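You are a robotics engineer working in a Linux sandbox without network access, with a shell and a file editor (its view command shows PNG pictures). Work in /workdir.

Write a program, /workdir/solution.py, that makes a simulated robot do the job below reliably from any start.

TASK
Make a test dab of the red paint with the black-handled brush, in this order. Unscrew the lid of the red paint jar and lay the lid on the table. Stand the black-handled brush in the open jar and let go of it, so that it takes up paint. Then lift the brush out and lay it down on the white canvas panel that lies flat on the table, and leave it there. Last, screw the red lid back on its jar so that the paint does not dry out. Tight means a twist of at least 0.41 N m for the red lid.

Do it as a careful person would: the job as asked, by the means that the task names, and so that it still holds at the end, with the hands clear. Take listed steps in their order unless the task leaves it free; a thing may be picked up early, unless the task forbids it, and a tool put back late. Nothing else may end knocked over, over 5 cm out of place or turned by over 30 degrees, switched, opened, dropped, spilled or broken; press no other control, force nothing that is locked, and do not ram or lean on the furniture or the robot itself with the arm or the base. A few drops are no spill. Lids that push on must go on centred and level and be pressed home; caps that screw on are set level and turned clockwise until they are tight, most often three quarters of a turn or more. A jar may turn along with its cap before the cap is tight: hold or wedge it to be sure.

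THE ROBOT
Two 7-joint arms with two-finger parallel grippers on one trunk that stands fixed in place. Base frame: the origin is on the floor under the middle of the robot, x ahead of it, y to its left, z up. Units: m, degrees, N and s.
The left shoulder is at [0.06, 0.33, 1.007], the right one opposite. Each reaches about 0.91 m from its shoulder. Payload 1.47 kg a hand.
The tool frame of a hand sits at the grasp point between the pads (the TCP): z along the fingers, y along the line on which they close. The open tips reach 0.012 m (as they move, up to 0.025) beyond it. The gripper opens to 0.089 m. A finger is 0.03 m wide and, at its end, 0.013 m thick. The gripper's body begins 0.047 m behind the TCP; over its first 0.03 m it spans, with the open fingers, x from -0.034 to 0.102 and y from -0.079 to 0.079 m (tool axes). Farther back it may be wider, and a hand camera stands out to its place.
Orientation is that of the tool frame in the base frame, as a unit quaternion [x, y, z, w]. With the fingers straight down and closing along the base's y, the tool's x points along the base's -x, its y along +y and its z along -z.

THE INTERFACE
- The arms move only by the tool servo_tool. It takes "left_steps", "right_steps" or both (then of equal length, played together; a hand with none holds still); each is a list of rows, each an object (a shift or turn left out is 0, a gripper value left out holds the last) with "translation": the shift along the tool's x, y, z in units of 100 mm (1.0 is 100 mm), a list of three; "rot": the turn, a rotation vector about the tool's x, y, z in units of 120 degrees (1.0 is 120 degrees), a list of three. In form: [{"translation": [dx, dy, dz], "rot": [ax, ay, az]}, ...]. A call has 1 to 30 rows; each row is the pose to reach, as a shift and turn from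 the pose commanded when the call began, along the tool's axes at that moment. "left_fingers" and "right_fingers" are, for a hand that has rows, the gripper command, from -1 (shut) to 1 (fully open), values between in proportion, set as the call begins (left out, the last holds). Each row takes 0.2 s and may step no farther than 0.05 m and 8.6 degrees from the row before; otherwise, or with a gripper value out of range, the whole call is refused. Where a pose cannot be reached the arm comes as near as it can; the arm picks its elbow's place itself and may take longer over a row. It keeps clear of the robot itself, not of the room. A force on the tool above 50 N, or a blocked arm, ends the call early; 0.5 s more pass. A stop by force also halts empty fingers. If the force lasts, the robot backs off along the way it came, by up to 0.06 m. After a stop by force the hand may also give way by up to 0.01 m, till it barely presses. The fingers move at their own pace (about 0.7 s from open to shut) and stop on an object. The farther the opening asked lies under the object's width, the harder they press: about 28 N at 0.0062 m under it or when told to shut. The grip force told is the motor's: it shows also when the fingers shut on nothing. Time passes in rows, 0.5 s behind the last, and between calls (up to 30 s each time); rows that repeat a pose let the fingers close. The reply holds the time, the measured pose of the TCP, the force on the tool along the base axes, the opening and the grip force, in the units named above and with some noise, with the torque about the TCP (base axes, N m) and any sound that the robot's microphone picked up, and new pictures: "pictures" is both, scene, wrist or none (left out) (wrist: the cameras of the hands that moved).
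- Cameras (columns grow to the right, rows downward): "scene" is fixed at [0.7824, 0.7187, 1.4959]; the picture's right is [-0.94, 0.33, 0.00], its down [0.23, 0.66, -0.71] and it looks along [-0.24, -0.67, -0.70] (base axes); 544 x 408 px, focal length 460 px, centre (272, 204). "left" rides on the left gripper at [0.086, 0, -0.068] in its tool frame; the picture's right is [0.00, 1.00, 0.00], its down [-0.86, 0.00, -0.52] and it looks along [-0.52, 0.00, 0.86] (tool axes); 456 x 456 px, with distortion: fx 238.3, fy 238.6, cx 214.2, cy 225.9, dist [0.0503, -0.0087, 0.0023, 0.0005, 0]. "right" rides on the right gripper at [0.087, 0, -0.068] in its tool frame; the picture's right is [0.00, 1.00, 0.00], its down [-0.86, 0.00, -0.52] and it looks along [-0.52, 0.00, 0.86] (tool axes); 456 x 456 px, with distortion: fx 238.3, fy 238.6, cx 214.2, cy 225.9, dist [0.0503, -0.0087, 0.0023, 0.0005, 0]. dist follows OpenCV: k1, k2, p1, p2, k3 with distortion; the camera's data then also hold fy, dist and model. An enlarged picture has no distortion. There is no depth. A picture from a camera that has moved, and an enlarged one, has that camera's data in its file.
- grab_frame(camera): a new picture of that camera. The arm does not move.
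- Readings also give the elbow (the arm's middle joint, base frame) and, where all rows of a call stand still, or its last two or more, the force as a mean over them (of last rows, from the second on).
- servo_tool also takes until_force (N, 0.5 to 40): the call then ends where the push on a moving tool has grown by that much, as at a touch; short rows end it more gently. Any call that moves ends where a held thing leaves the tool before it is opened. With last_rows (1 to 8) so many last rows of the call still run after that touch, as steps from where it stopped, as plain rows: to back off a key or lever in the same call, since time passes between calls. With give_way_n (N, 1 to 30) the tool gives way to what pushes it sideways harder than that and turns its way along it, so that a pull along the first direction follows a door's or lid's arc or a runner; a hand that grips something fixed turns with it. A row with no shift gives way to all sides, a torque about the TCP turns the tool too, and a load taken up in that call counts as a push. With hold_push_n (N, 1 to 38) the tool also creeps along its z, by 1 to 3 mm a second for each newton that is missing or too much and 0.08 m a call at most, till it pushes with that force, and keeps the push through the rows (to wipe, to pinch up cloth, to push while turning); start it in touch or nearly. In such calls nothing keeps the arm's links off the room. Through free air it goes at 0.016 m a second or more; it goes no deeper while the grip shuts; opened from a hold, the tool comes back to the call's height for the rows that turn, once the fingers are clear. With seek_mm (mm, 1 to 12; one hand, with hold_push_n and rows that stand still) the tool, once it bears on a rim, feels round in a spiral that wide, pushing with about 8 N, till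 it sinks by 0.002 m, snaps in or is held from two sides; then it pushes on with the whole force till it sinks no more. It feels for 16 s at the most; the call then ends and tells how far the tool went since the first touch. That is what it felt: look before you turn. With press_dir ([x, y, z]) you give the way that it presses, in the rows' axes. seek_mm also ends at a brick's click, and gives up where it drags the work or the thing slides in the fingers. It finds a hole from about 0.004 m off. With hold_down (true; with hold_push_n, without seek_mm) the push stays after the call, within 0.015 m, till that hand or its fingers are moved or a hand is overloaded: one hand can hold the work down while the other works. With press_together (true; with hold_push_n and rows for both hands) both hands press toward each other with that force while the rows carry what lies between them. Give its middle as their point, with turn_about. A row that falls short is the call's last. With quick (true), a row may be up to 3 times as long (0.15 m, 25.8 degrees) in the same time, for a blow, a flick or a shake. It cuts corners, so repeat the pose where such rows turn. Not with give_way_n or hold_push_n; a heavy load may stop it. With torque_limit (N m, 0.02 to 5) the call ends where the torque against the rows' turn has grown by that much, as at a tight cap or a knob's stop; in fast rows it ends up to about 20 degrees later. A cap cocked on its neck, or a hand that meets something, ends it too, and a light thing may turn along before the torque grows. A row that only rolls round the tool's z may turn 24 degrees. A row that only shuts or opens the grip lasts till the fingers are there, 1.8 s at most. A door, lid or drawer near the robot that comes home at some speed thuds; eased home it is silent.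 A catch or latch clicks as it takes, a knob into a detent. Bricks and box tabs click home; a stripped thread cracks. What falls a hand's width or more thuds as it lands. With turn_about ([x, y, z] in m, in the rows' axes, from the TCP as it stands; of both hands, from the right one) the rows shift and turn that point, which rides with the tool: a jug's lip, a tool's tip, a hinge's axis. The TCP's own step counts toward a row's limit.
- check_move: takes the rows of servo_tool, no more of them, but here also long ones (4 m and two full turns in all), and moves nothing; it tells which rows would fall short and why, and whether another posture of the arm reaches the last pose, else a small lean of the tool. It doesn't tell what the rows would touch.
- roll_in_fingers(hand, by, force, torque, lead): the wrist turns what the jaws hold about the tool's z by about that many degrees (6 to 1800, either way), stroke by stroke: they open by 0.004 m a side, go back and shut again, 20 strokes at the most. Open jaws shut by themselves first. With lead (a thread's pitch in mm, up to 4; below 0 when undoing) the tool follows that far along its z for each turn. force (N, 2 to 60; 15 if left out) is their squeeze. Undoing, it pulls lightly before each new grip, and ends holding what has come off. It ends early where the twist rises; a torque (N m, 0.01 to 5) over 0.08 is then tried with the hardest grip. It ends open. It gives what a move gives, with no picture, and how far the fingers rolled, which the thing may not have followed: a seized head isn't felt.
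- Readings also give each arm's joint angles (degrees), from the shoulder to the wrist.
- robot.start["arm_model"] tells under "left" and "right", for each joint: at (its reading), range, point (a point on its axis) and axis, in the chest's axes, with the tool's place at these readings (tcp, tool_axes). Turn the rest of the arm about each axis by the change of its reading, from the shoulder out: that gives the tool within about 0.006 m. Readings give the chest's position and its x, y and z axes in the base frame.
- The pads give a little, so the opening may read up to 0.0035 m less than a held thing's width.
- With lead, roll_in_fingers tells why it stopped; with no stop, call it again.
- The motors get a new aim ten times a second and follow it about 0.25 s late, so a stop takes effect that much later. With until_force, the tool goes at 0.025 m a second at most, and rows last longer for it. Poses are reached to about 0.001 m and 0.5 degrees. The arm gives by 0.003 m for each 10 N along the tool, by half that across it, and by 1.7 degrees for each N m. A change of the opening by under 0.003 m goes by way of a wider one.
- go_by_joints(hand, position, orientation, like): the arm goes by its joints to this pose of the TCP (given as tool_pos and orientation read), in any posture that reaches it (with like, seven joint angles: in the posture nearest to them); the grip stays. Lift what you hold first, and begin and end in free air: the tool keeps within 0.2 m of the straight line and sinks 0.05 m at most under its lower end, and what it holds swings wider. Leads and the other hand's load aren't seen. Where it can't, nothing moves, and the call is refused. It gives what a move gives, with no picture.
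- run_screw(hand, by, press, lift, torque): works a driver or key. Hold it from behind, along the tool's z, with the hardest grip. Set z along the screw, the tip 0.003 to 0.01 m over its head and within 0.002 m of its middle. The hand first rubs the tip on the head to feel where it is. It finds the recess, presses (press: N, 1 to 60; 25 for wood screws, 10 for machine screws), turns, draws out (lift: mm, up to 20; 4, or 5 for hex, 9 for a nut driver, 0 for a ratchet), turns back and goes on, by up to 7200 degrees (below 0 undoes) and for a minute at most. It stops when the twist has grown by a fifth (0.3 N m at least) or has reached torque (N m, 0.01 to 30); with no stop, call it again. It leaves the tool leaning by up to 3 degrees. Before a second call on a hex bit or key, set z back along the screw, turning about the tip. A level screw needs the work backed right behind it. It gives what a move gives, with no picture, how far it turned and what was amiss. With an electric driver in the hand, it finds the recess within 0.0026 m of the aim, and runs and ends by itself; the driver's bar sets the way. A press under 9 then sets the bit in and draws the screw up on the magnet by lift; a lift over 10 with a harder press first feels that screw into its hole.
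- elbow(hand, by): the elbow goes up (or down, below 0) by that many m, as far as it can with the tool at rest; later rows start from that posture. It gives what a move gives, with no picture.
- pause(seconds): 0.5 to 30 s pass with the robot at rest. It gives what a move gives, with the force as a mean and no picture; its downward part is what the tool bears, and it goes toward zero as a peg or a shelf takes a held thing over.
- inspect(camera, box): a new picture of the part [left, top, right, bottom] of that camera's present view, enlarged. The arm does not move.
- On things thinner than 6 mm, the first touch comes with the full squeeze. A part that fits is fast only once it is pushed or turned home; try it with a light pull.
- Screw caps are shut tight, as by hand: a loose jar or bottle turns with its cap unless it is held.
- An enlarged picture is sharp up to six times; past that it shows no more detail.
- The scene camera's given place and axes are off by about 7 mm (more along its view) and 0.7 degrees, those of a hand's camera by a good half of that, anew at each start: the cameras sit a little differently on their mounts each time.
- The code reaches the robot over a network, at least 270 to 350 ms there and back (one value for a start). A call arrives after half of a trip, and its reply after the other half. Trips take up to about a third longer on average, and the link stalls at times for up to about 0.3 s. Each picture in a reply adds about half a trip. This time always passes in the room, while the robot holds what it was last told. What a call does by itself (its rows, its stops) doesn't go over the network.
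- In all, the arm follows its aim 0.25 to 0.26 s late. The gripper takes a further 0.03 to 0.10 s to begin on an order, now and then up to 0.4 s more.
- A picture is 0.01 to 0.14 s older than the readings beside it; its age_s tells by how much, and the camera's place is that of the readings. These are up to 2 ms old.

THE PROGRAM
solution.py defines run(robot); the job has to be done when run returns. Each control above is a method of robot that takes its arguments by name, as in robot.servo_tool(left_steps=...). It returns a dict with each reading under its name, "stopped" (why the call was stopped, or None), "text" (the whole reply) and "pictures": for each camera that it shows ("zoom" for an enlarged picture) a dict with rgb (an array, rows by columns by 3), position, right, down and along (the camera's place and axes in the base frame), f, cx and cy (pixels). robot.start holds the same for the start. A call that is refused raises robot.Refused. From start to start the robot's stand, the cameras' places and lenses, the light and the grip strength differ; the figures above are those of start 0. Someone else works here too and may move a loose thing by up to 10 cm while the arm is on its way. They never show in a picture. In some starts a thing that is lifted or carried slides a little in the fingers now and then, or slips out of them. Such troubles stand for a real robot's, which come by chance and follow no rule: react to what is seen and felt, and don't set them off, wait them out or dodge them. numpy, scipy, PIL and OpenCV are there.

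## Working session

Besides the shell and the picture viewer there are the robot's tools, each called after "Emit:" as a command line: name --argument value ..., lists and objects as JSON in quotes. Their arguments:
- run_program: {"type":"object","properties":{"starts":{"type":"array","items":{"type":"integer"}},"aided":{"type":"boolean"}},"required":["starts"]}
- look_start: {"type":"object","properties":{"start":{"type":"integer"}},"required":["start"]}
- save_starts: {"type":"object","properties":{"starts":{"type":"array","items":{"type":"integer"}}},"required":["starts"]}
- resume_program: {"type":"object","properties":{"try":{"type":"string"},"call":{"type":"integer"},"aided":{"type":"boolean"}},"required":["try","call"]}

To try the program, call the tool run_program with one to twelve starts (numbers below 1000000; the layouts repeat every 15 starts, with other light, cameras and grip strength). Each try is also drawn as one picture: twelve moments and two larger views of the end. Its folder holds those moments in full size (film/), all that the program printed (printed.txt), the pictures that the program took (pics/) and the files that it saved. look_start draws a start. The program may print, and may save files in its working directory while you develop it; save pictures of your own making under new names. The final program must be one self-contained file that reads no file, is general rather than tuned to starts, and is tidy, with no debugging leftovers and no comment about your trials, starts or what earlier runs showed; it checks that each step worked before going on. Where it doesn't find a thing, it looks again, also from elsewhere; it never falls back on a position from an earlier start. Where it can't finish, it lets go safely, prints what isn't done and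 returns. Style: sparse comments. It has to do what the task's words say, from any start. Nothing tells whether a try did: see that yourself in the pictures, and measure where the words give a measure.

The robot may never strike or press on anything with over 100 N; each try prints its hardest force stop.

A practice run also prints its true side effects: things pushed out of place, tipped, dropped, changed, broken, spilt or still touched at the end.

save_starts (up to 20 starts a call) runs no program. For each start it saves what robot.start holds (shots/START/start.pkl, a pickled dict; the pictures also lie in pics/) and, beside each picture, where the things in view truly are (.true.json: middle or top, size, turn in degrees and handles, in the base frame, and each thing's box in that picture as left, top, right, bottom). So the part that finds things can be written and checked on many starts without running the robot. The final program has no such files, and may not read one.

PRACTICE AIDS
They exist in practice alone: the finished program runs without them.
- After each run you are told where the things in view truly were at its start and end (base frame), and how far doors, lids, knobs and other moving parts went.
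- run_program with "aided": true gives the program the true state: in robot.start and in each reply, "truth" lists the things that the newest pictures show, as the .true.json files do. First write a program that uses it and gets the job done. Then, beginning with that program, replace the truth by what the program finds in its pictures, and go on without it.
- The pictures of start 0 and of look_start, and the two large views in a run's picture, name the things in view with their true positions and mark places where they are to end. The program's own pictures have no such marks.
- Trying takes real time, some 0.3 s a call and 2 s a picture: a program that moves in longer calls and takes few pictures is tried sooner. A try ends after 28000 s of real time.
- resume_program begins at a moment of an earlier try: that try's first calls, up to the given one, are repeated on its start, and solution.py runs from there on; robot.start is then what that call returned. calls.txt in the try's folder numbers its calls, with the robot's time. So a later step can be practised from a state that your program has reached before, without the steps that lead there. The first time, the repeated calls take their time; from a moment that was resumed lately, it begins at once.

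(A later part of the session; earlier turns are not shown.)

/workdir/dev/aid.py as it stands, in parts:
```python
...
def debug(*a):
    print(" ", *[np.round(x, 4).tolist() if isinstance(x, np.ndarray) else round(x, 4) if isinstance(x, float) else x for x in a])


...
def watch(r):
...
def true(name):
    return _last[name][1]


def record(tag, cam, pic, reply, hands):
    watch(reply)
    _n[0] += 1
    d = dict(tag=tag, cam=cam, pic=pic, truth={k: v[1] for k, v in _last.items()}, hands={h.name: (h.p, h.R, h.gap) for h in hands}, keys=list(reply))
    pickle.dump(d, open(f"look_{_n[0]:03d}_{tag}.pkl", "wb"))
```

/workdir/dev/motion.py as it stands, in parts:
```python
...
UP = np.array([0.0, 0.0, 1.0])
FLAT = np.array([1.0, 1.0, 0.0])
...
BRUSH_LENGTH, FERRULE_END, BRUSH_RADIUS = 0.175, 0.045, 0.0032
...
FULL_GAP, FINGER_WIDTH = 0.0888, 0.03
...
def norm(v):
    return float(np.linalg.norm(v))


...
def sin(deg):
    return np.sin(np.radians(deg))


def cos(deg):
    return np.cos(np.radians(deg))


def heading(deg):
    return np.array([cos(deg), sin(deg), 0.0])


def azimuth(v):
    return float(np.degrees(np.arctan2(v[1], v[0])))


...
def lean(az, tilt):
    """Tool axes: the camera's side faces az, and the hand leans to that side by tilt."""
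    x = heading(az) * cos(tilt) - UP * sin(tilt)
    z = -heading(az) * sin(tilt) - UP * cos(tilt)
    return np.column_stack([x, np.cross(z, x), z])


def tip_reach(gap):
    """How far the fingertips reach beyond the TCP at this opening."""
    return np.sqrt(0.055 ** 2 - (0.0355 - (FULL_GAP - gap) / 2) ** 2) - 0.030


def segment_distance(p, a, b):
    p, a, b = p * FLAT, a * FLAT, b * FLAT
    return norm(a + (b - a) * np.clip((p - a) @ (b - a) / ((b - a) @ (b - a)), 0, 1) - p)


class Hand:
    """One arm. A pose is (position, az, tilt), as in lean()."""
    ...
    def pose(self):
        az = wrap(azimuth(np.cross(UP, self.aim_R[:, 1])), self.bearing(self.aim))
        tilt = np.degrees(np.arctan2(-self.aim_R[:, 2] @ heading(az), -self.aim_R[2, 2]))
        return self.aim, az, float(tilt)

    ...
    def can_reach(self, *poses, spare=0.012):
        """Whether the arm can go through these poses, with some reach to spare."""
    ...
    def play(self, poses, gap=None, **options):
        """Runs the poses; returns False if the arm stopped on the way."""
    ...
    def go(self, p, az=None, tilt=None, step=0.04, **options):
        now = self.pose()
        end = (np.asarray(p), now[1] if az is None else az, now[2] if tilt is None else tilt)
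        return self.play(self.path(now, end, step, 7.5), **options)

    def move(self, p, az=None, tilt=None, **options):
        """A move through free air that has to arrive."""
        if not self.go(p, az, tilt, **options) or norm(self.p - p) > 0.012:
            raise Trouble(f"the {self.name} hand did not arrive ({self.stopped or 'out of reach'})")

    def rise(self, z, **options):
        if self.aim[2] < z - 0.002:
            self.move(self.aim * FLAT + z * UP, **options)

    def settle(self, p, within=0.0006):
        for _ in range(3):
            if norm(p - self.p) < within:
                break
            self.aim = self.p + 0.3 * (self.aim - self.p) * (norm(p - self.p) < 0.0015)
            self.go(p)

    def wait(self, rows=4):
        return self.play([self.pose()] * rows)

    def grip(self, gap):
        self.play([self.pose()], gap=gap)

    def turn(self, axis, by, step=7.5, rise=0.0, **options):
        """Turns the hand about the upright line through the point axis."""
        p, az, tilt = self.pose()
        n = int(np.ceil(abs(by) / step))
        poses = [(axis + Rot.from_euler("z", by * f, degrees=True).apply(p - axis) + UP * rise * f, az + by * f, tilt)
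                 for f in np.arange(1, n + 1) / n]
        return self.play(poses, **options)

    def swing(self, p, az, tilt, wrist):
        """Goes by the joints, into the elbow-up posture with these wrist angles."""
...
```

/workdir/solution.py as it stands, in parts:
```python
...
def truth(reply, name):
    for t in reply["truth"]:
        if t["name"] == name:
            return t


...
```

View /workdir/tmp/a.png

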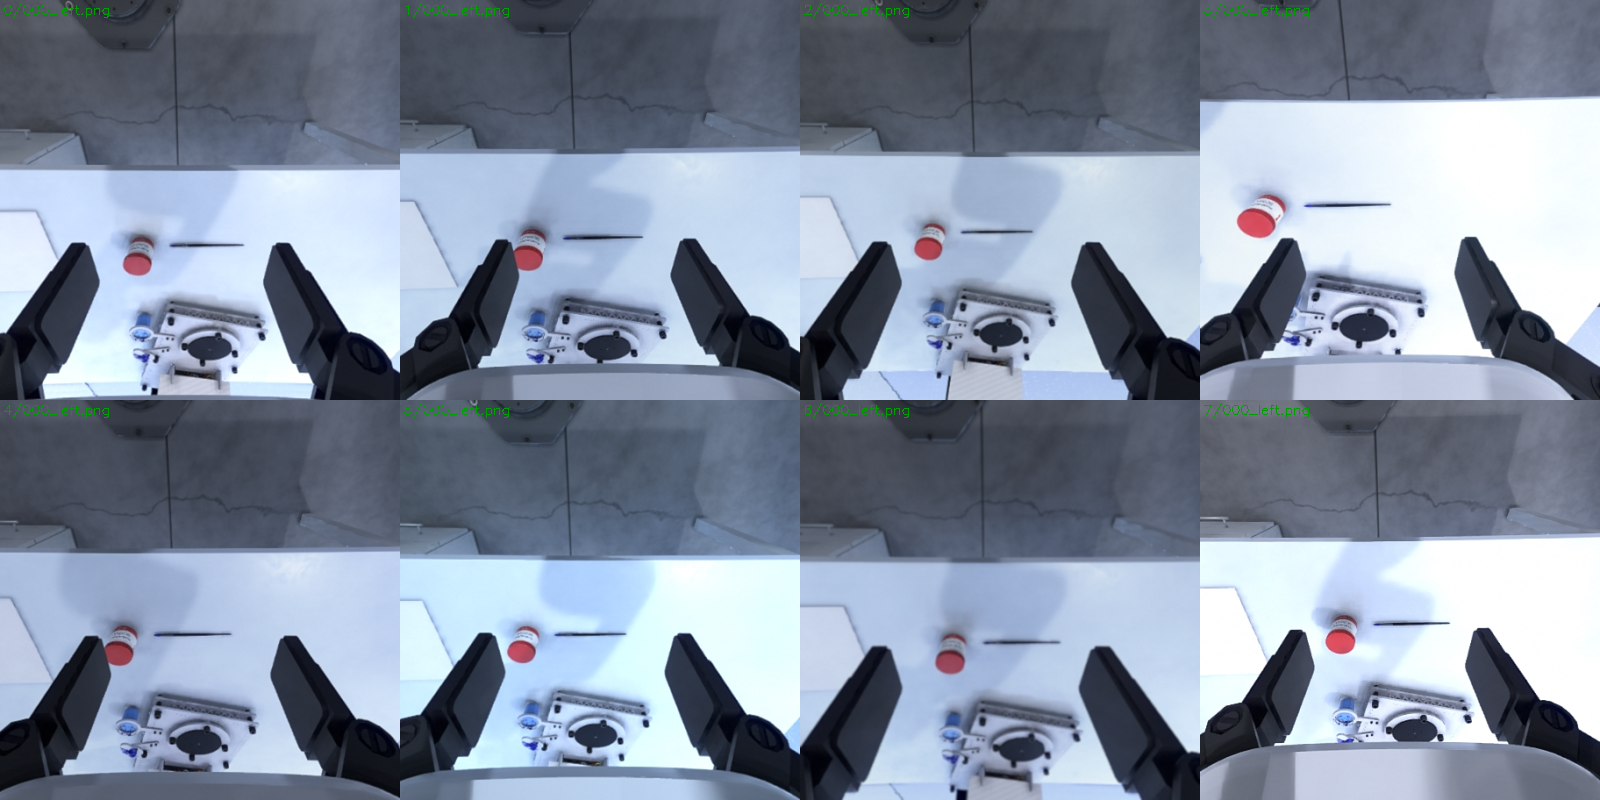

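```bash
cd /workdir && python - <<'E'
import pickle,numpy as np
for s in (0,3):
    d=pickle.load(open(f'shots/{s}/start.pkl','rb'))
    print(list(d))
    for c,p in d['pictures'].items():
        print(c,{k:(v.shape if k=='rgb' else v) for k,v in p.items()})
E
cat runs/008_start3/printed.txt | cut -c1-260 | grep TRUTH | head -30; cat runs/008_start3/calls.txt | tail -5
```

```text
['stopped', 'text', 'clock', 'left_tool_pos', 'left_orientation', 'left_force', 'left_torque', 'left_finger_gap', 'left_grip_force', 'left_joint angles', 'left_elbow', 'right_tool_pos', 'right_orientation', 'right_force', 'right_torque', 'right_finger_gap', 'right_grip_force', 'right_joint angles', 'right_elbow', 'chest position', 'chest axes', 'pictures', 'arm_model']
scene {'position': array([0.7824, 0.7187, 1.4959]), 'right': array([-0.9424,  0.3346,  0.    ]), 'down': array([ 0.2343,  0.6598, -0.714 ]), 'along': array([-0.2389, -0.6729, -0.7001]), 'f': 459.5, 'cx': 272.0, 'cy': 204.0, 'age_s': 0.051, 'rgb': (408, 544, 3)}
right {'position': array([ 0.2965, -0.0808,  1.1546]), 'right': array([-1.1e-03,  1.0e+00,  4.0e-04]), 'down': array([8.560e-01, 8.000e-04, 5.171e-01]), 'along': array([ 5.171e-01,  8.000e-04, -8.560e-01]), 'f': 238.3, 'cx': 214.2, 'cy': 225.9, 'fy': 238.6, 'dist': array([ 0.0503, -0.0087,  0.0023,  0.0005,  0.    ]), 'model': 'radial', 'age_s': 0.045, 'rgb': (456, 456, 3)}
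left {'position': array([0.3013, 0.252 , 1.1206]), 'right': array([-1.1e-03,  1.0e+00,  5.0e-04]), 'down': array([8.561e-01, 6.000e-04, 5.167e-01]), 'along': array([ 0.5167,  0.0009, -0.8561]), 'f': 238.3, 'cx': 214.2, 'cy': 225.9, 'fy': 238.6, 'dist': array([ 0.0503, -0.0087,  0.0023,  0.0005,  0.    ]), 'model': 'radial', 'age_s': 0.052, 'rgb': (456, 456, 3)}
['stopped', 'text', 'clock', 'left_tool_pos', 'left_orientation', 'left_force', 'left_torque', 'left_finger_gap', 'left_grip_force', 'left_joint angles', 'left_elbow', 'right_tool_pos', 'right_orientation', 'right_force', 'right_torque', 'right_finger_gap', 'right_grip_force', 'right_joint angles', 'right_elbow', 'chest position', 'chest axes', 'pictures', 'arm_model']
scene {'position': array([1.3155, 0.1607, 1.4356]), 'right': array([-0.155 ,  0.9879,  0.    ]), 'down': array([ 0.5729,  0.0899, -0.8147]), 'along': array([-0.8048, -0.1262, -0.5799]), 'f': 556.5, 'cx': 272.0, 'cy': 204.0, 'age_s': 0.058, 'rgb': (408, 544, 3)}
right {'position': array([ 0.2994, -0.0678,  1.1352]), 'right': array([-1.1e-03,  1.0e+00, -4.0e-04]), 'down': array([0.856 , 0.0011, 0.5171]), 'along': array([ 5.171e-01,  2.000e-04, -8.560e-01]), 'f': 238.3, 'cx': 214.2, 'cy': 225.9, 'fy': 238.6, 'dist': array([ 0.0503, -0.0087,  0.0023,  0.0005,  0.    ]), 'model': 'radial', 'age_s': 0.037, 'rgb': (456, 456, 3)}
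left {'position': array([0.4232, 0.3765, 1.1   ]), 'right': array([-2.2e-03,  1.0e+00, -8.0e-04]), 'down': array([0.8563, 0.0023, 0.5166]), 'along': array([ 5.166e-01,  4.000e-04, -8.563e-01]), 'f': 238.3, 'cx': 214.2, 'cy': 225.9, 'fy': 238.6, 'dist': array([ 0.0503, -0.0087,  0.0023,  0.0005,  0.    ]), 'model': 'radial', 'age_s': 0.054, 'rgb': (456, 456, 3)}
   TRUTH [('jar of ', [0.65, 0.146, 0.781], -77.0, 0, [0.75, 0.812]), ('paint b', [0.65, 0.3, 0.753], -90.0, 1, [0.748, 0.758]), ('red lid', [0.549, 0.235, 0.756], 179.0, 0, [0.75, 0.762])]
   TRUTH [('jar of ', [0.65, 0.146, 0.781], -77.0, 0, [0.75, 0.812]), ('paint b', [0.65, 0.3, 0.753], -90.0, 1, [0.748, 0.758]), ('red lid', [0.549, 0.235, 0.756], 179.0, 0, [0.75, 0.762])]
   TRUTH [('jar of ', [0.65, 0.146, 0.781], -77.0, 0, [0.75, 0.812]), ('paint b', [0.65, 0.3, 0.753], -90.0, 1, [0.748, 0.758]), ('red lid', [0.549, 0.235, 0.756], 179.0, 0, [0.75, 0.762])]
   TRUTH [('jar of ', [0.65, 0.146, 0.781], -77.0, 0, [0.75, 0.812]), ('paint b', [0.651, 0.3, 0.753], -91.0, 1, [0.748, 0.758]), ('red lid', [0.549, 0.235, 0.756], 179.0, 0, [0.75, 0.762])]
   TRUTH [('jar of ', [0.65, 0.146, 0.781], -77.0, 0, [0.75, 0.812]), ('paint b', [0.651, 0.299, 0.814], -91.0, 1, [0.809, 0.818]), ('red lid', [0.549, 0.235, 0.756], 179.0, 0, [0.75, 0.762])]
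   TRUTH [('jar of ', [0.65, 0.146, 0.781], -77.0, 0, [0.75, 0.812]), ('paint b', [0.682, 0.177, 0.91], -135.0, 59, [0.833, 0.987]), ('red lid', [0.549, 0.235, 0.756], 179.0, 0, [0.75, 0.762])]
   TRUTH [('jar of ', [0.649, 0.145, 0.781], -77.0, 0, [0.75, 0.812]), ('paint b', [0.669, 0.164, 0.828], -136.0, 58, [0.752, 0.905]), ('red lid', [0.549, 0.235, 0.756], 179.0, 0, [0.75, 0.762])]
   TRUTH [('jar of ', [0.649, 0.145, 0.781], -77.0, 0, [0.75, 0.812]), ('paint b', [0.668, 0.166, 0.825], -133.0, 54, [0.752, 0.898]), ('red lid', [0.549, 0.235, 0.756], 179.0, 0, [0.75, 0.762])]
   TRUTH [('jar of ', [0.649, 0.145, 0.781], -77.0, 0, [0.75, 0.812]), ('paint b', [0.668, 0.166, 0.825], -133.0, 54, [0.752, 0.898]), ('red lid', [0.549, 0.235, 0.756], 179.0, 0, [0.75, 0.762])]
   TRUTH [('jar of ', [0.649, 0.145, 0.781], -77.0, 0, [0.75, 0.812]), ('paint b', [0.668, 0.166, 0.825], -133.0, 54, [0.752, 0.898]), ('red lid', [0.549, 0.235, 0.756], 179.0, 0, [0.75, 0.762])]
107 151.6 s servo_tool
108 154.0 s servo_tool
109 154.3 s grab_frame
110 154.8 s grab_frame
111 155.3 s inspect
```

```bash
cd /workdir && cat > dev/vision0.py <<'E'


class Eyes:
    """Stand-in for the first aided version: takes the planned pictures, answers with the truth."""

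    def __init__(self, robot, hands):
        self.robot, self.hands = robot, hands
        watch(robot.start)

    def snap(self, tag, cam, *zooms):
        r = self.robot.grab_frame(camera=cam)
        pic = r["pictures"][cam]
        record(tag, cam, pic, r, self.hands)
        for name, P, size in zooms:
            d = P - pic["position"]
            z = d @ pic["along"]
            u, v = pic["cx"] + pic["f"] * (d @ pic["right"]) / z, pic["cy"] + pic["f"] * (d @ pic["down"]) / z
            h = size * pic["f"] / z / 2
            H, W = pic["rgb"].shape[:2]
            try:
                r = self.robot.inspect(camera=cam, box=[int(max(0, u - h)), int(max(0, v - h)), int(min(W, u + h)), int(min(H, v + h))])
                record(tag + "-" + name, cam, r["pictures"]["zoom"], r, self.hands)
            except self.robot.Refused as e:
                print("refused", e)

    def jar(self):
        return np.array(true("jar of red paint")["centre"]) - 0.031 * UP

    def lid(self):
        return np.array(true("red lid")["centre"])

    def brush(self):
        t = true("paint brush")
        d = heading(t["yaw"]) * cos(t["tilt"]) - UP * sin(t["tilt"])
        return np.array(t["centre"]) + d * BRUSH_LENGTH / 2, -d

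    def panel(self):
        t = true("small canvas panel")
        return np.array(t["centre"]) + 0.002 * UP, t["yaw"] + 90
E
cat > dev/job0.py <<'E'


PSI, TURN_TILT, LID_DEPTH, LID_GAP = 75.0, 10.0, 0.0165, 0.072
GRIP_AT = 0.122


class Job:
    def __init__(self, robot):
        self.robot = robot
        self.left, self.right = Hand(robot, "left"), Hand(robot, "right")
        self.left.other, self.right.other = self.right, self.left
        self.eyes = Eyes(robot, (self.left, self.right))
        self.table = 0.75

    def lid_pose(self, middle, az, above=0.0):
        return middle - LID_DEPTH * lean(az, TURN_TILT)[:, 2] + above * UP, az, TURN_TILT

    def survey(self):
        L, E = self.left, self.eyes
        E.snap("start", "scene")
        jar = E.jar()
        L.swing(jar + 0.24 * UP, PSI, -15, [0, 60, 90])
        E.snap("wide", "left")
        jar = E.jar()
        L.move(jar + 0.14 * UP - 0.08 * heading(PSI), PSI, -10)
        E.snap("over", "left", ("lid", E.lid(), 0.11))
        L.move(*self.lid_pose(E.lid(), PSI, 0.05))
        E.snap("slant", "left", ("lid", E.lid(), 0.11), ("fingers", L.p + 0.005 * L.R[:, 2], 0.14))

    def hold_jar(self, what):
        L, R, E = self.left, self.right, self.eyes
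        tilt = -71.0
        for attempt in range(3):
            jar = E.jar()
            grasp = jar + 0.027 * UP - 0.011 * lean(PSI, tilt)[:, 2]
            ready = grasp - 0.07 * heading(PSI)
            if R.pose()[2] > -60:
                R.swing(ready + 0.17 * UP - 0.06 * heading(PSI), PSI, tilt, [125, 61, -150])
            R.move(ready + 0.02 * UP, PSI, tilt, gap=FULL_GAP)
            E.snap("ready", "left")
            if norm(E.jar() - jar) < 0.004:
                break
            R.move(R.aim - 0.08 * heading(PSI) + 0.12 * UP)
            L.move(*self.lid_pose(E.jar() + 0.059 * UP, PSI, 0.05))
        R.move(ready, until_force=4)
        R.move(grasp, until_force=5)
        R.settle(grasp)
        R.grip(0)
        E.snap("held", "left", (what, E.jar() + 0.06 * UP, 0.11))

    def unscrew(self):
        L, R, E = self.left, self.right, self.eyes
        self.hold_jar("lid")
        axis = E.jar() + 0.059 * UP
        L.move(*self.lid_pose(axis, PSI - 45, 0.025), gap=LID_GAP)
        L.move(*self.lid_pose(axis, PSI - 45), until_force=4)
        L.settle(self.lid_pose(axis, PSI - 45)[0])
        for stroke in range(8):
            L.grip(0)
            if stroke == 0:
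                for _ in range(5):
                    L.turn(axis, 6, step=2)
                L.turn(axis, 60, rise=0.0006)
            else:
                L.turn(axis, 90, rise=0.0008)
            if stroke >= 2:
                base, z = L.aim, R.p[2]
                L.play([(base + 0.008 * UP * min(k / 4, 1), *L.pose()[1:]) for k in range(1, 8)])
                debug("pull", L.force, R.force, R.p[2] - z, L.p - base)
                if R.p[2] - z < 0.0008 and L.p[2] - base[2] > 0.0065:
                    break
                L.go(base)
            L.grip(LID_GAP)
            L.turn(axis, -90)
        L.move(L.aim + 0.012 * UP, step=0.01)
        E.snap("lifted", "left", ("lid", E.lid(), 0.11))

    def lay_lid(self):
        L, R, E = self.left, self.right, self.eyes
        jar = E.jar()
        E.snap("spot", "scene")
        spot = jar + [-0.10, 0.09, 0.006]
        tip, d = E.brush()
        for k in (138, 155, 170, 20, 0, 40, 120):
            spot = jar + 0.14 * heading(k) + 0.006 * UP
            if spot[0] > 0.5 and segment_distance(spot, tip, tip + BRUSH_LENGTH * d) > 0.075:
                break
        p, az, tilt = self.lid_pose(spot, PSI)
        L.move(p * FLAT + L.aim[2] * UP, az, tilt)
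        L.move(p + 0.012 * UP)
        E.snap("lowered", "left", ("lid", E.lid(), 0.11))
        L.go(p - 0.01 * UP, step=0.003, until_force=3)
        debug("lid touch", L.p - p)
        L.grip(LID_GAP)
        L.move(*self.lid_pose(spot, PSI, 0.05))
        E.snap("laid", "left", ("lid", E.lid(), 0.11))
        L.rise(self.table + 0.13)
        self.let_go_of_jar()

    def let_go_of_jar(self):
        R = self.right
        R.grip(FULL_GAP)
        R.move(R.aim - 0.07 * heading(PSI) + 0.005 * UP, step=0.02)
        R.move(R.aim - 0.06 * heading(PSI) + 0.17 * UP)
        R.swing(R.shoulder * FLAT + 0.38 * heading(-25) + (self.table + 0.3) * UP, 90, 0, [0, 80, -115])

    def pinch_pose(self, point, az, tilt, gap=0.03):
        R = lean(az, tilt)
        return point - tip_reach(0.006) * R[:, 2] + FINGER_WIDTH / 2 * R[:, 0]

    def pick_brush(self):
        L, E = self.left, self.eyes
        for attempt in range(3):
            tip, d = E.brush()
            az = azimuth(-d)
            corner = (tip + GRIP_AT * d) * FLAT + self.table * UP
            P = self.pinch_pose(corner, az, -20)
            L.move(P + 0.13 * UP, az, -20, gap=0.05)
            E.snap("brush", "left")
            L.move(P + 0.04 * UP)
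            E.snap("brushnear", "left", ("brush", tip + 0.075 * d, 0.2))
            if norm(E.brush()[0] - tip) < 0.006:
                break
        L.move(P + 0.008 * UP, gap=0.03)
        L.go(P - 0.006 * UP, step=0.002, until_force=2.5)
        debug("touch", L.p - P)
        L.go(L.p + 0.0005 * UP)
        L.grip(0)
        E.snap("pinched", "left")
        L.move(L.aim + 0.05 * UP, step=0.015)
        E.snap("raised", "left")

    def held_tip(self):
        tip, d = self.eyes.brush()
        L = self.left
        debug("in hand", L.R.T @ (tip - L.p), L.R.T @ d)
        return L.R.T @ (tip - L.p), L.R.T @ d

    def stand_brush(self):
        L, E = self.left, self.eyes
        jar = E.jar()
        tip, d = self.held_tip()
        h = 60
        az, tilt = h - 180, 40
        L.move(L.aim + 0.07 * UP)
        L.move(jar + 0.095 * UP + 0.05 * heading(h) - lean(az, tilt) @ tip, az, tilt)
        E.snap("beside", "left", ("jar", jar + 0.06 * UP, 0.16))
        E.snap("beside", "scene", ("brush", L.p, 0.3))
        jar = E.jar()
        tip, d = self.held_tip()
        R = lean(az, tilt)
        L.move(jar + 0.08 * UP - R @ tip)
        E.snap("above", "left", ("jar", jar + 0.06 * UP, 0.16))
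        L.move(jar + 0.014 * UP - 0.016 * heading(h) - R @ tip, step=0.01, until_force=4)
        L.go(jar - 0.004 * UP - 0.018 * heading(h) - R @ tip, step=0.002, until_force=1.5)
        debug("tip", L.p + L.R @ tip - jar)
        L.grip(0.03)
        L.move(L.aim - 0.06 * R[:, 2])
        L.wait(10)
        E.snap("stands", "left")
        E.snap("stands", "scene", ("brush", jar + 0.07 * UP, 0.25))

    def take_brush(self):
        L, E = self.left, self.eyes
        for attempt in range(3):
            tip, d = E.brush()
            h, a = azimuth(d), np.degrees(np.arccos(d[2]))
            az, tilt = h - 180, 90 - a - 38
            R = lean(az, tilt)
            n = np.cross(R[:, 1], d)
            n *= np.sign(n[2])
            P = self.pinch_pose(tip + GRIP_AT * d - 0.007 * n, az, tilt)
            L.move(P - 0.06 * R[:, 2] + 0.06 * R[:, 1], az, tilt, gap=0.05)
            E.snap("aside1", "left")
            L.move(P - 0.06 * R[:, 2] - 0.06 * R[:, 1], az, tilt)
            E.snap("aside2", "left")
            L.move(P - 0.05 * R[:, 2])
            E.snap("regrasp", "left")
            if norm(E.brush()[0] - tip) < 0.006:
                break
        L.move(P, step=0.015, gap=0.035)
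        L.settle(P)
        L.grip(0)
        jar = E.jar()
        held, _ = self.held_tip()
        R = lean(az, tilt + 6)
        L.move(tip + 0.006 * UP + 0.003 * heading(h) - R @ held, az, tilt + 6)
        L.move(jar + 0.058 * UP - R @ held, step=0.01)
        self.robot.pause(seconds=4)
        L.move(jar + 0.085 * UP - R @ held, step=0.015)
        E.snap("out", "left")

    def lay_brush(self):
        L, E = self.left, self.eyes
        E.snap("panel", "scene")
        panel, yaw = E.panel()
        held, d = self.held_tip()
        az, tilt = yaw - 39, -38
        R = lean(az, tilt)
        goal = panel + BRUSH_LENGTH / 2 * heading(az) + BRUSH_RADIUS * UP
        debug("reach", L.can_reach((goal + 0.1 * UP - R @ held, az, tilt), (goal - R @ held, az, tilt)))
        L.move(goal + 0.10 * UP - 0.06 * heading(az) - R @ held, az, tilt)
        E.snap("panel", "left")
        panel, yaw = E.panel()
        held, d = self.held_tip()
        tilt = -np.degrees(np.arctan2(-d[2], -d[0]))
        debug("tilt", tilt)
        R = lean(az, tilt)
        goal = panel + BRUSH_LENGTH / 2 * heading(az) + BRUSH_RADIUS * UP
        L.move(goal + 0.02 * UP - R @ held, az, tilt)
        E.snap("panelnear", "left")
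        L.go(goal - 0.008 * UP - R @ held, step=0.003, until_force=2)
        L.grip(0.03)
        L.move(L.aim + 0.13 * UP)
        E.snap("dabbed", "left")
        E.snap("dabbed", "scene", ("panel", panel, 0.4))

    def screw_on(self):
        L, R, E = self.left, self.right, self.eyes
        jar = E.jar()
        L.move(jar + 0.14 * UP - 0.08 * heading(PSI), PSI, -10, gap=FULL_GAP)
        E.snap("over2", "left", ("jar", E.jar() + 0.06 * UP, 0.11))
        L.move(*self.lid_pose(E.jar() + 0.059 * UP, PSI, 0.05))
        E.snap("slant2", "left", ("jar", E.jar() + 0.06 * UP, 0.11), ("fingers", L.p + 0.005 * L.R[:, 2], 0.14))
        self.hold_jar("jar")
        for attempt in range(3):
            lid = E.lid()
            L.move(*self.lid_pose(lid, PSI, 0.10), gap=LID_GAP + 0.004)
            L.move(*self.lid_pose(lid, PSI, 0.04))
            E.snap("fetch", "left", ("lid", E.lid(), 0.11))
            if norm(E.lid() - lid) < 0.003:
                break
        p = self.lid_pose(lid, PSI)[0]
        L.move(p + 0.008 * UP)
        L.go(p - 0.007 * UP, step=0.002, until_force=2.5)
        debug("table touch", L.p - p)
        L.go(L.p + (tip_reach(0.057) - tip_reach(L.gap) + 0.0005) * UP)
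        L.grip(0)
        E.snap("gripped", "left", ("lid", E.lid(), 0.11))
        L.move(L.aim + 0.08 * UP, step=0.02)
        E.snap("carried", "left", ("lid", E.lid(), 0.11))
        held = L.R.T @ (E.lid() - L.p)
        debug("lid in hand", held)
        az = PSI + 45
        Rm = lean(az, TURN_TILT)
        axis = E.jar() + 0.059 * UP
        L.move(axis + 0.024 * UP - Rm @ held, az, TURN_TILT)
        E.snap("hover", "left", ("lid", E.lid(), 0.11))
        E.snap("hover", "right")
        held = L.R.T @ (E.lid() - L.p)
        debug("lid in hand", held)
        for off in [0 * UP] + [0.0016 * heading(k) for k in range(0, 360, 60)]:
            p = axis + off - Rm @ held
            L.move(p + 0.013 * UP)
            L.settle(p + 0.013 * UP, 0.0004)
            L.go(p - 0.006 * UP, step=0.002, until_force=4)
            L.go(L.aim - 0.003 * UP)
            debug("sunk", (L.p - p)[2], L.force)
            if (L.p - p)[2] < 0.005:
                break
        for stroke in range(8):
            if not L.turn(axis, -90, step=5, rise=-0.0009, torque_limit=0.3):
                break
            L.grip(LID_GAP)
            L.turn(axis, 90)
            L.grip(0)
        for i in range(25):
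            if L.pose()[1] < PSI - 52:
                L.grip(LID_GAP)
                L.turn(axis, 60)
                L.grip(0)
            L.turn(axis, -2.5, step=1.25)
            debug("twist", L.torque[2], R.torque[2])
            if L.torque[2] > 0.58:
                break
        L.grip(LID_GAP)
        L.move(*self.lid_pose(axis, PSI, 0.05))
        E.snap("shut", "left", ("lid", E.lid(), 0.11))
        L.rise(self.table + 0.2)
        self.let_go_of_jar()


def run(robot):
    job = Job(robot)
    for step in (job.survey, job.unscrew, job.lay_lid, job.pick_brush, job.stand_brush, job.take_brush, job.lay_brush, job.screw_on):
        print("==", step.__name__)
        try:
            step()
        except (Trouble, robot.Refused) as e:
            print("TROUBLE", e)
            break
    job.eyes.snap("end", "scene")
E
cat dev/motion.py dev/aid.py dev/vision0.py dev/job0.py > solution.py; python -c "import solution"
```

```text
(no output)
```

Emit:
run_program --starts '[0]' --aided true

```text
start 0: the program ran to its end; ended at 354 s after 238 calls; force stops 0; side effects: none; picture: runs/012_start0/film.png
truly, at the start (base frame, m): jar of red paint middle [0.65, 0.15, 0.781], turned -90.0 degrees; paint brush middle [0.65, 0.3, 0.753], turned -90.0 degrees; small canvas panel middle [0.68, -0.16, 0.752], turned -90.0 degrees; red lid middle [0.65, 0.15, 0.809], turned -90.0 degrees
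truly, at the end (base frame, m): jar of red paint middle [0.651, 0.147, 0.781], turned -78.0 degrees; paint brush middle [0.68, -0.16, 0.757], turned -39.0 degrees; small canvas panel middle [0.68, -0.161, 0.752], turned -90.0 degrees; red lid middle [0.637, 0.216, 0.756], turned -72.0 degrees; rinse glass middle [0.935, 0.126, 0.779], turned -105.0 degrees; black turntable middle [0.986, 0.318, 0.813], turned to -0.0 degrees (shut 0.0, open 360.0)
truly, parts that move: black turntable turns from 0 (shut) to 360 (open) degrees: -0 at the start, -0 to -0 on the way, -0 at the end
9
  twist 0.01 -0.09
[326.7] l [0.6478, 0.1514, 0.8441] az=40,10 gap=0.0243 g=26.3 F=[-3.8, 3.5, 6.1] Tz=0.01 q=[34, 44, -29, 79, 29, 71, 40]  
      T red lid [0.639, 0.157, 0.814] 86.0 51
  twist 0.01 -0.07
[328.0] l [0.6481, 0.1516, 0.8441] az=38,10 gap=0.0239 g=25.4 F=[-3.4, 3.9, 6.3] Tz=0.0 q=[34, 44, -28, 78, 28, 71, 38]  
      T red lid [0.639, 0.158, 0.813] 83.0 51
  twist 0.0 -0.07
[329.5] l [0.6484, 0.1517, 0.844] az=35,10 gap=0.0236 g=24.6 F=[-2.0, 4.2, 5.7] Tz=0.0 q=[33, 44, -28, 77, 27, 72, 36]  
      T red lid [0.64, 0.159, 0.813] 80.0 52
  twist 0.0 -0.08
[330.8] l [0.6482, 0.152, 0.8438] az=33,10 gap=0.0236 g=24.5 F=[-2.8, 5.8, 5.5] Tz=0.03 q=[33, 44, -28, 77, 27, 72, 34]  
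  twist 0.03 -0.04
[332.1] l [0.6486, 0.1526, 0.8437] az=30,10 gap=0.0235 g=23.3 F=[-2.6, 5.2, 5.6] Tz=0.07 q=[33, 44, -27, 77, 26, 72, 32]  
      T red lid [0.641, 0.16, 0.812] 75.0 53
  twist 0.07 -0.1
[333.4] l [0.6491, 0.1523, 0.8432] az=28,10 gap=0.0235 g=23.3 F=[-4.1, 6.6, 5.7] Tz=0.07 q=[33, 45, -27, 76, 25, 73, 30]  
      T red lid [0.642, 0.16, 0.812] 72.0 53
  twist 0.07 -0.13
[334.7] l [0.6493, 0.153, 0.843] az=25,10 gap=0.0229 g=22.5 F=[-2.5, 6.4, 5.2] Tz=0.03 q=[32, 45, -26, 76, 25, 73, 28]  
      T red lid [0.642, 0.161, 0.812] 69.0 53
  twist 0.03 -0.1
[336.5] l [0.6494, 0.1534, 0.8433] az=23,10 gap=0.0221 g=25.8 F=[-2.3, 6.7, 4.1] Tz=0.02 q=[32, 45, -26, 75, 24, 73, 26]  
      T jar of red paint [0.654, 0.142, 0.781] -78.0 0
      T red lid [0.643, 0.162, 0.811] 66.0 55
  twist 0.02 -0.05
[339.6] l [0.6492, 0.1578, 0.8452] az=23,10 gap=0.0715 g=0.1 F=[-0.7, 0.9, 0.9] Tz=-0.01 q=[32, 45, -26, 74, 23, 75, 27]  
      T jar of red paint [0.651, 0.147, 0.781] -78.0 0
      T red lid [0.637, 0.216, 0.756] -72.0 180
[342.3] l [0.6476, 0.1414, 0.8718] az=74,12 gap=0.0715 g=0.0 F=[-0.7, -0.2, 0.7] Tz=-0.02 q=[38, 37, -32, 87, 34, 64, 70]  
[344.6] l [0.6496, 0.1404, 0.9503] az=74,12 gap=0.0715 g=0.1 F=[-0.6, -1.3, 0.0] Tz=0.05 q=[37, 35, -33, 77, 30, 77, 74]  
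[346.1] r [0.6481, 0.1363, 0.7805] az=75,-71 gap=0.0889 g=0.1 F=[0.2, -0.0, -0.3] Tz=0.03 q=[37, 57, -10, 83, 119, 52, -138]  
[348.2] r [0.6305, 0.0685, 0.786] az=75,-71 gap=0.0889 g=0.0 F=[0.0, 0.3, -0.3] Tz=-0.04 q=[32, 49, -11, 97, 117, 58, -143]  
[350.4] r [0.611, 0.01, 0.955] az=75,-71 gap=0.0889 g=0.1 F=[0.1, -0.2, -0.2] Tz=-0.01 q=[31, 22, -15, 112, 102, 57, -130]  
[353.5] r [0.4039, -0.4912, 1.0499] az=90,0 gap=0.0889 g=0.1 F=[0.4, -0.1, -0.3] Tz=-0.01 q=[-22, -19, -2, 123, -1, 76, -114]
```

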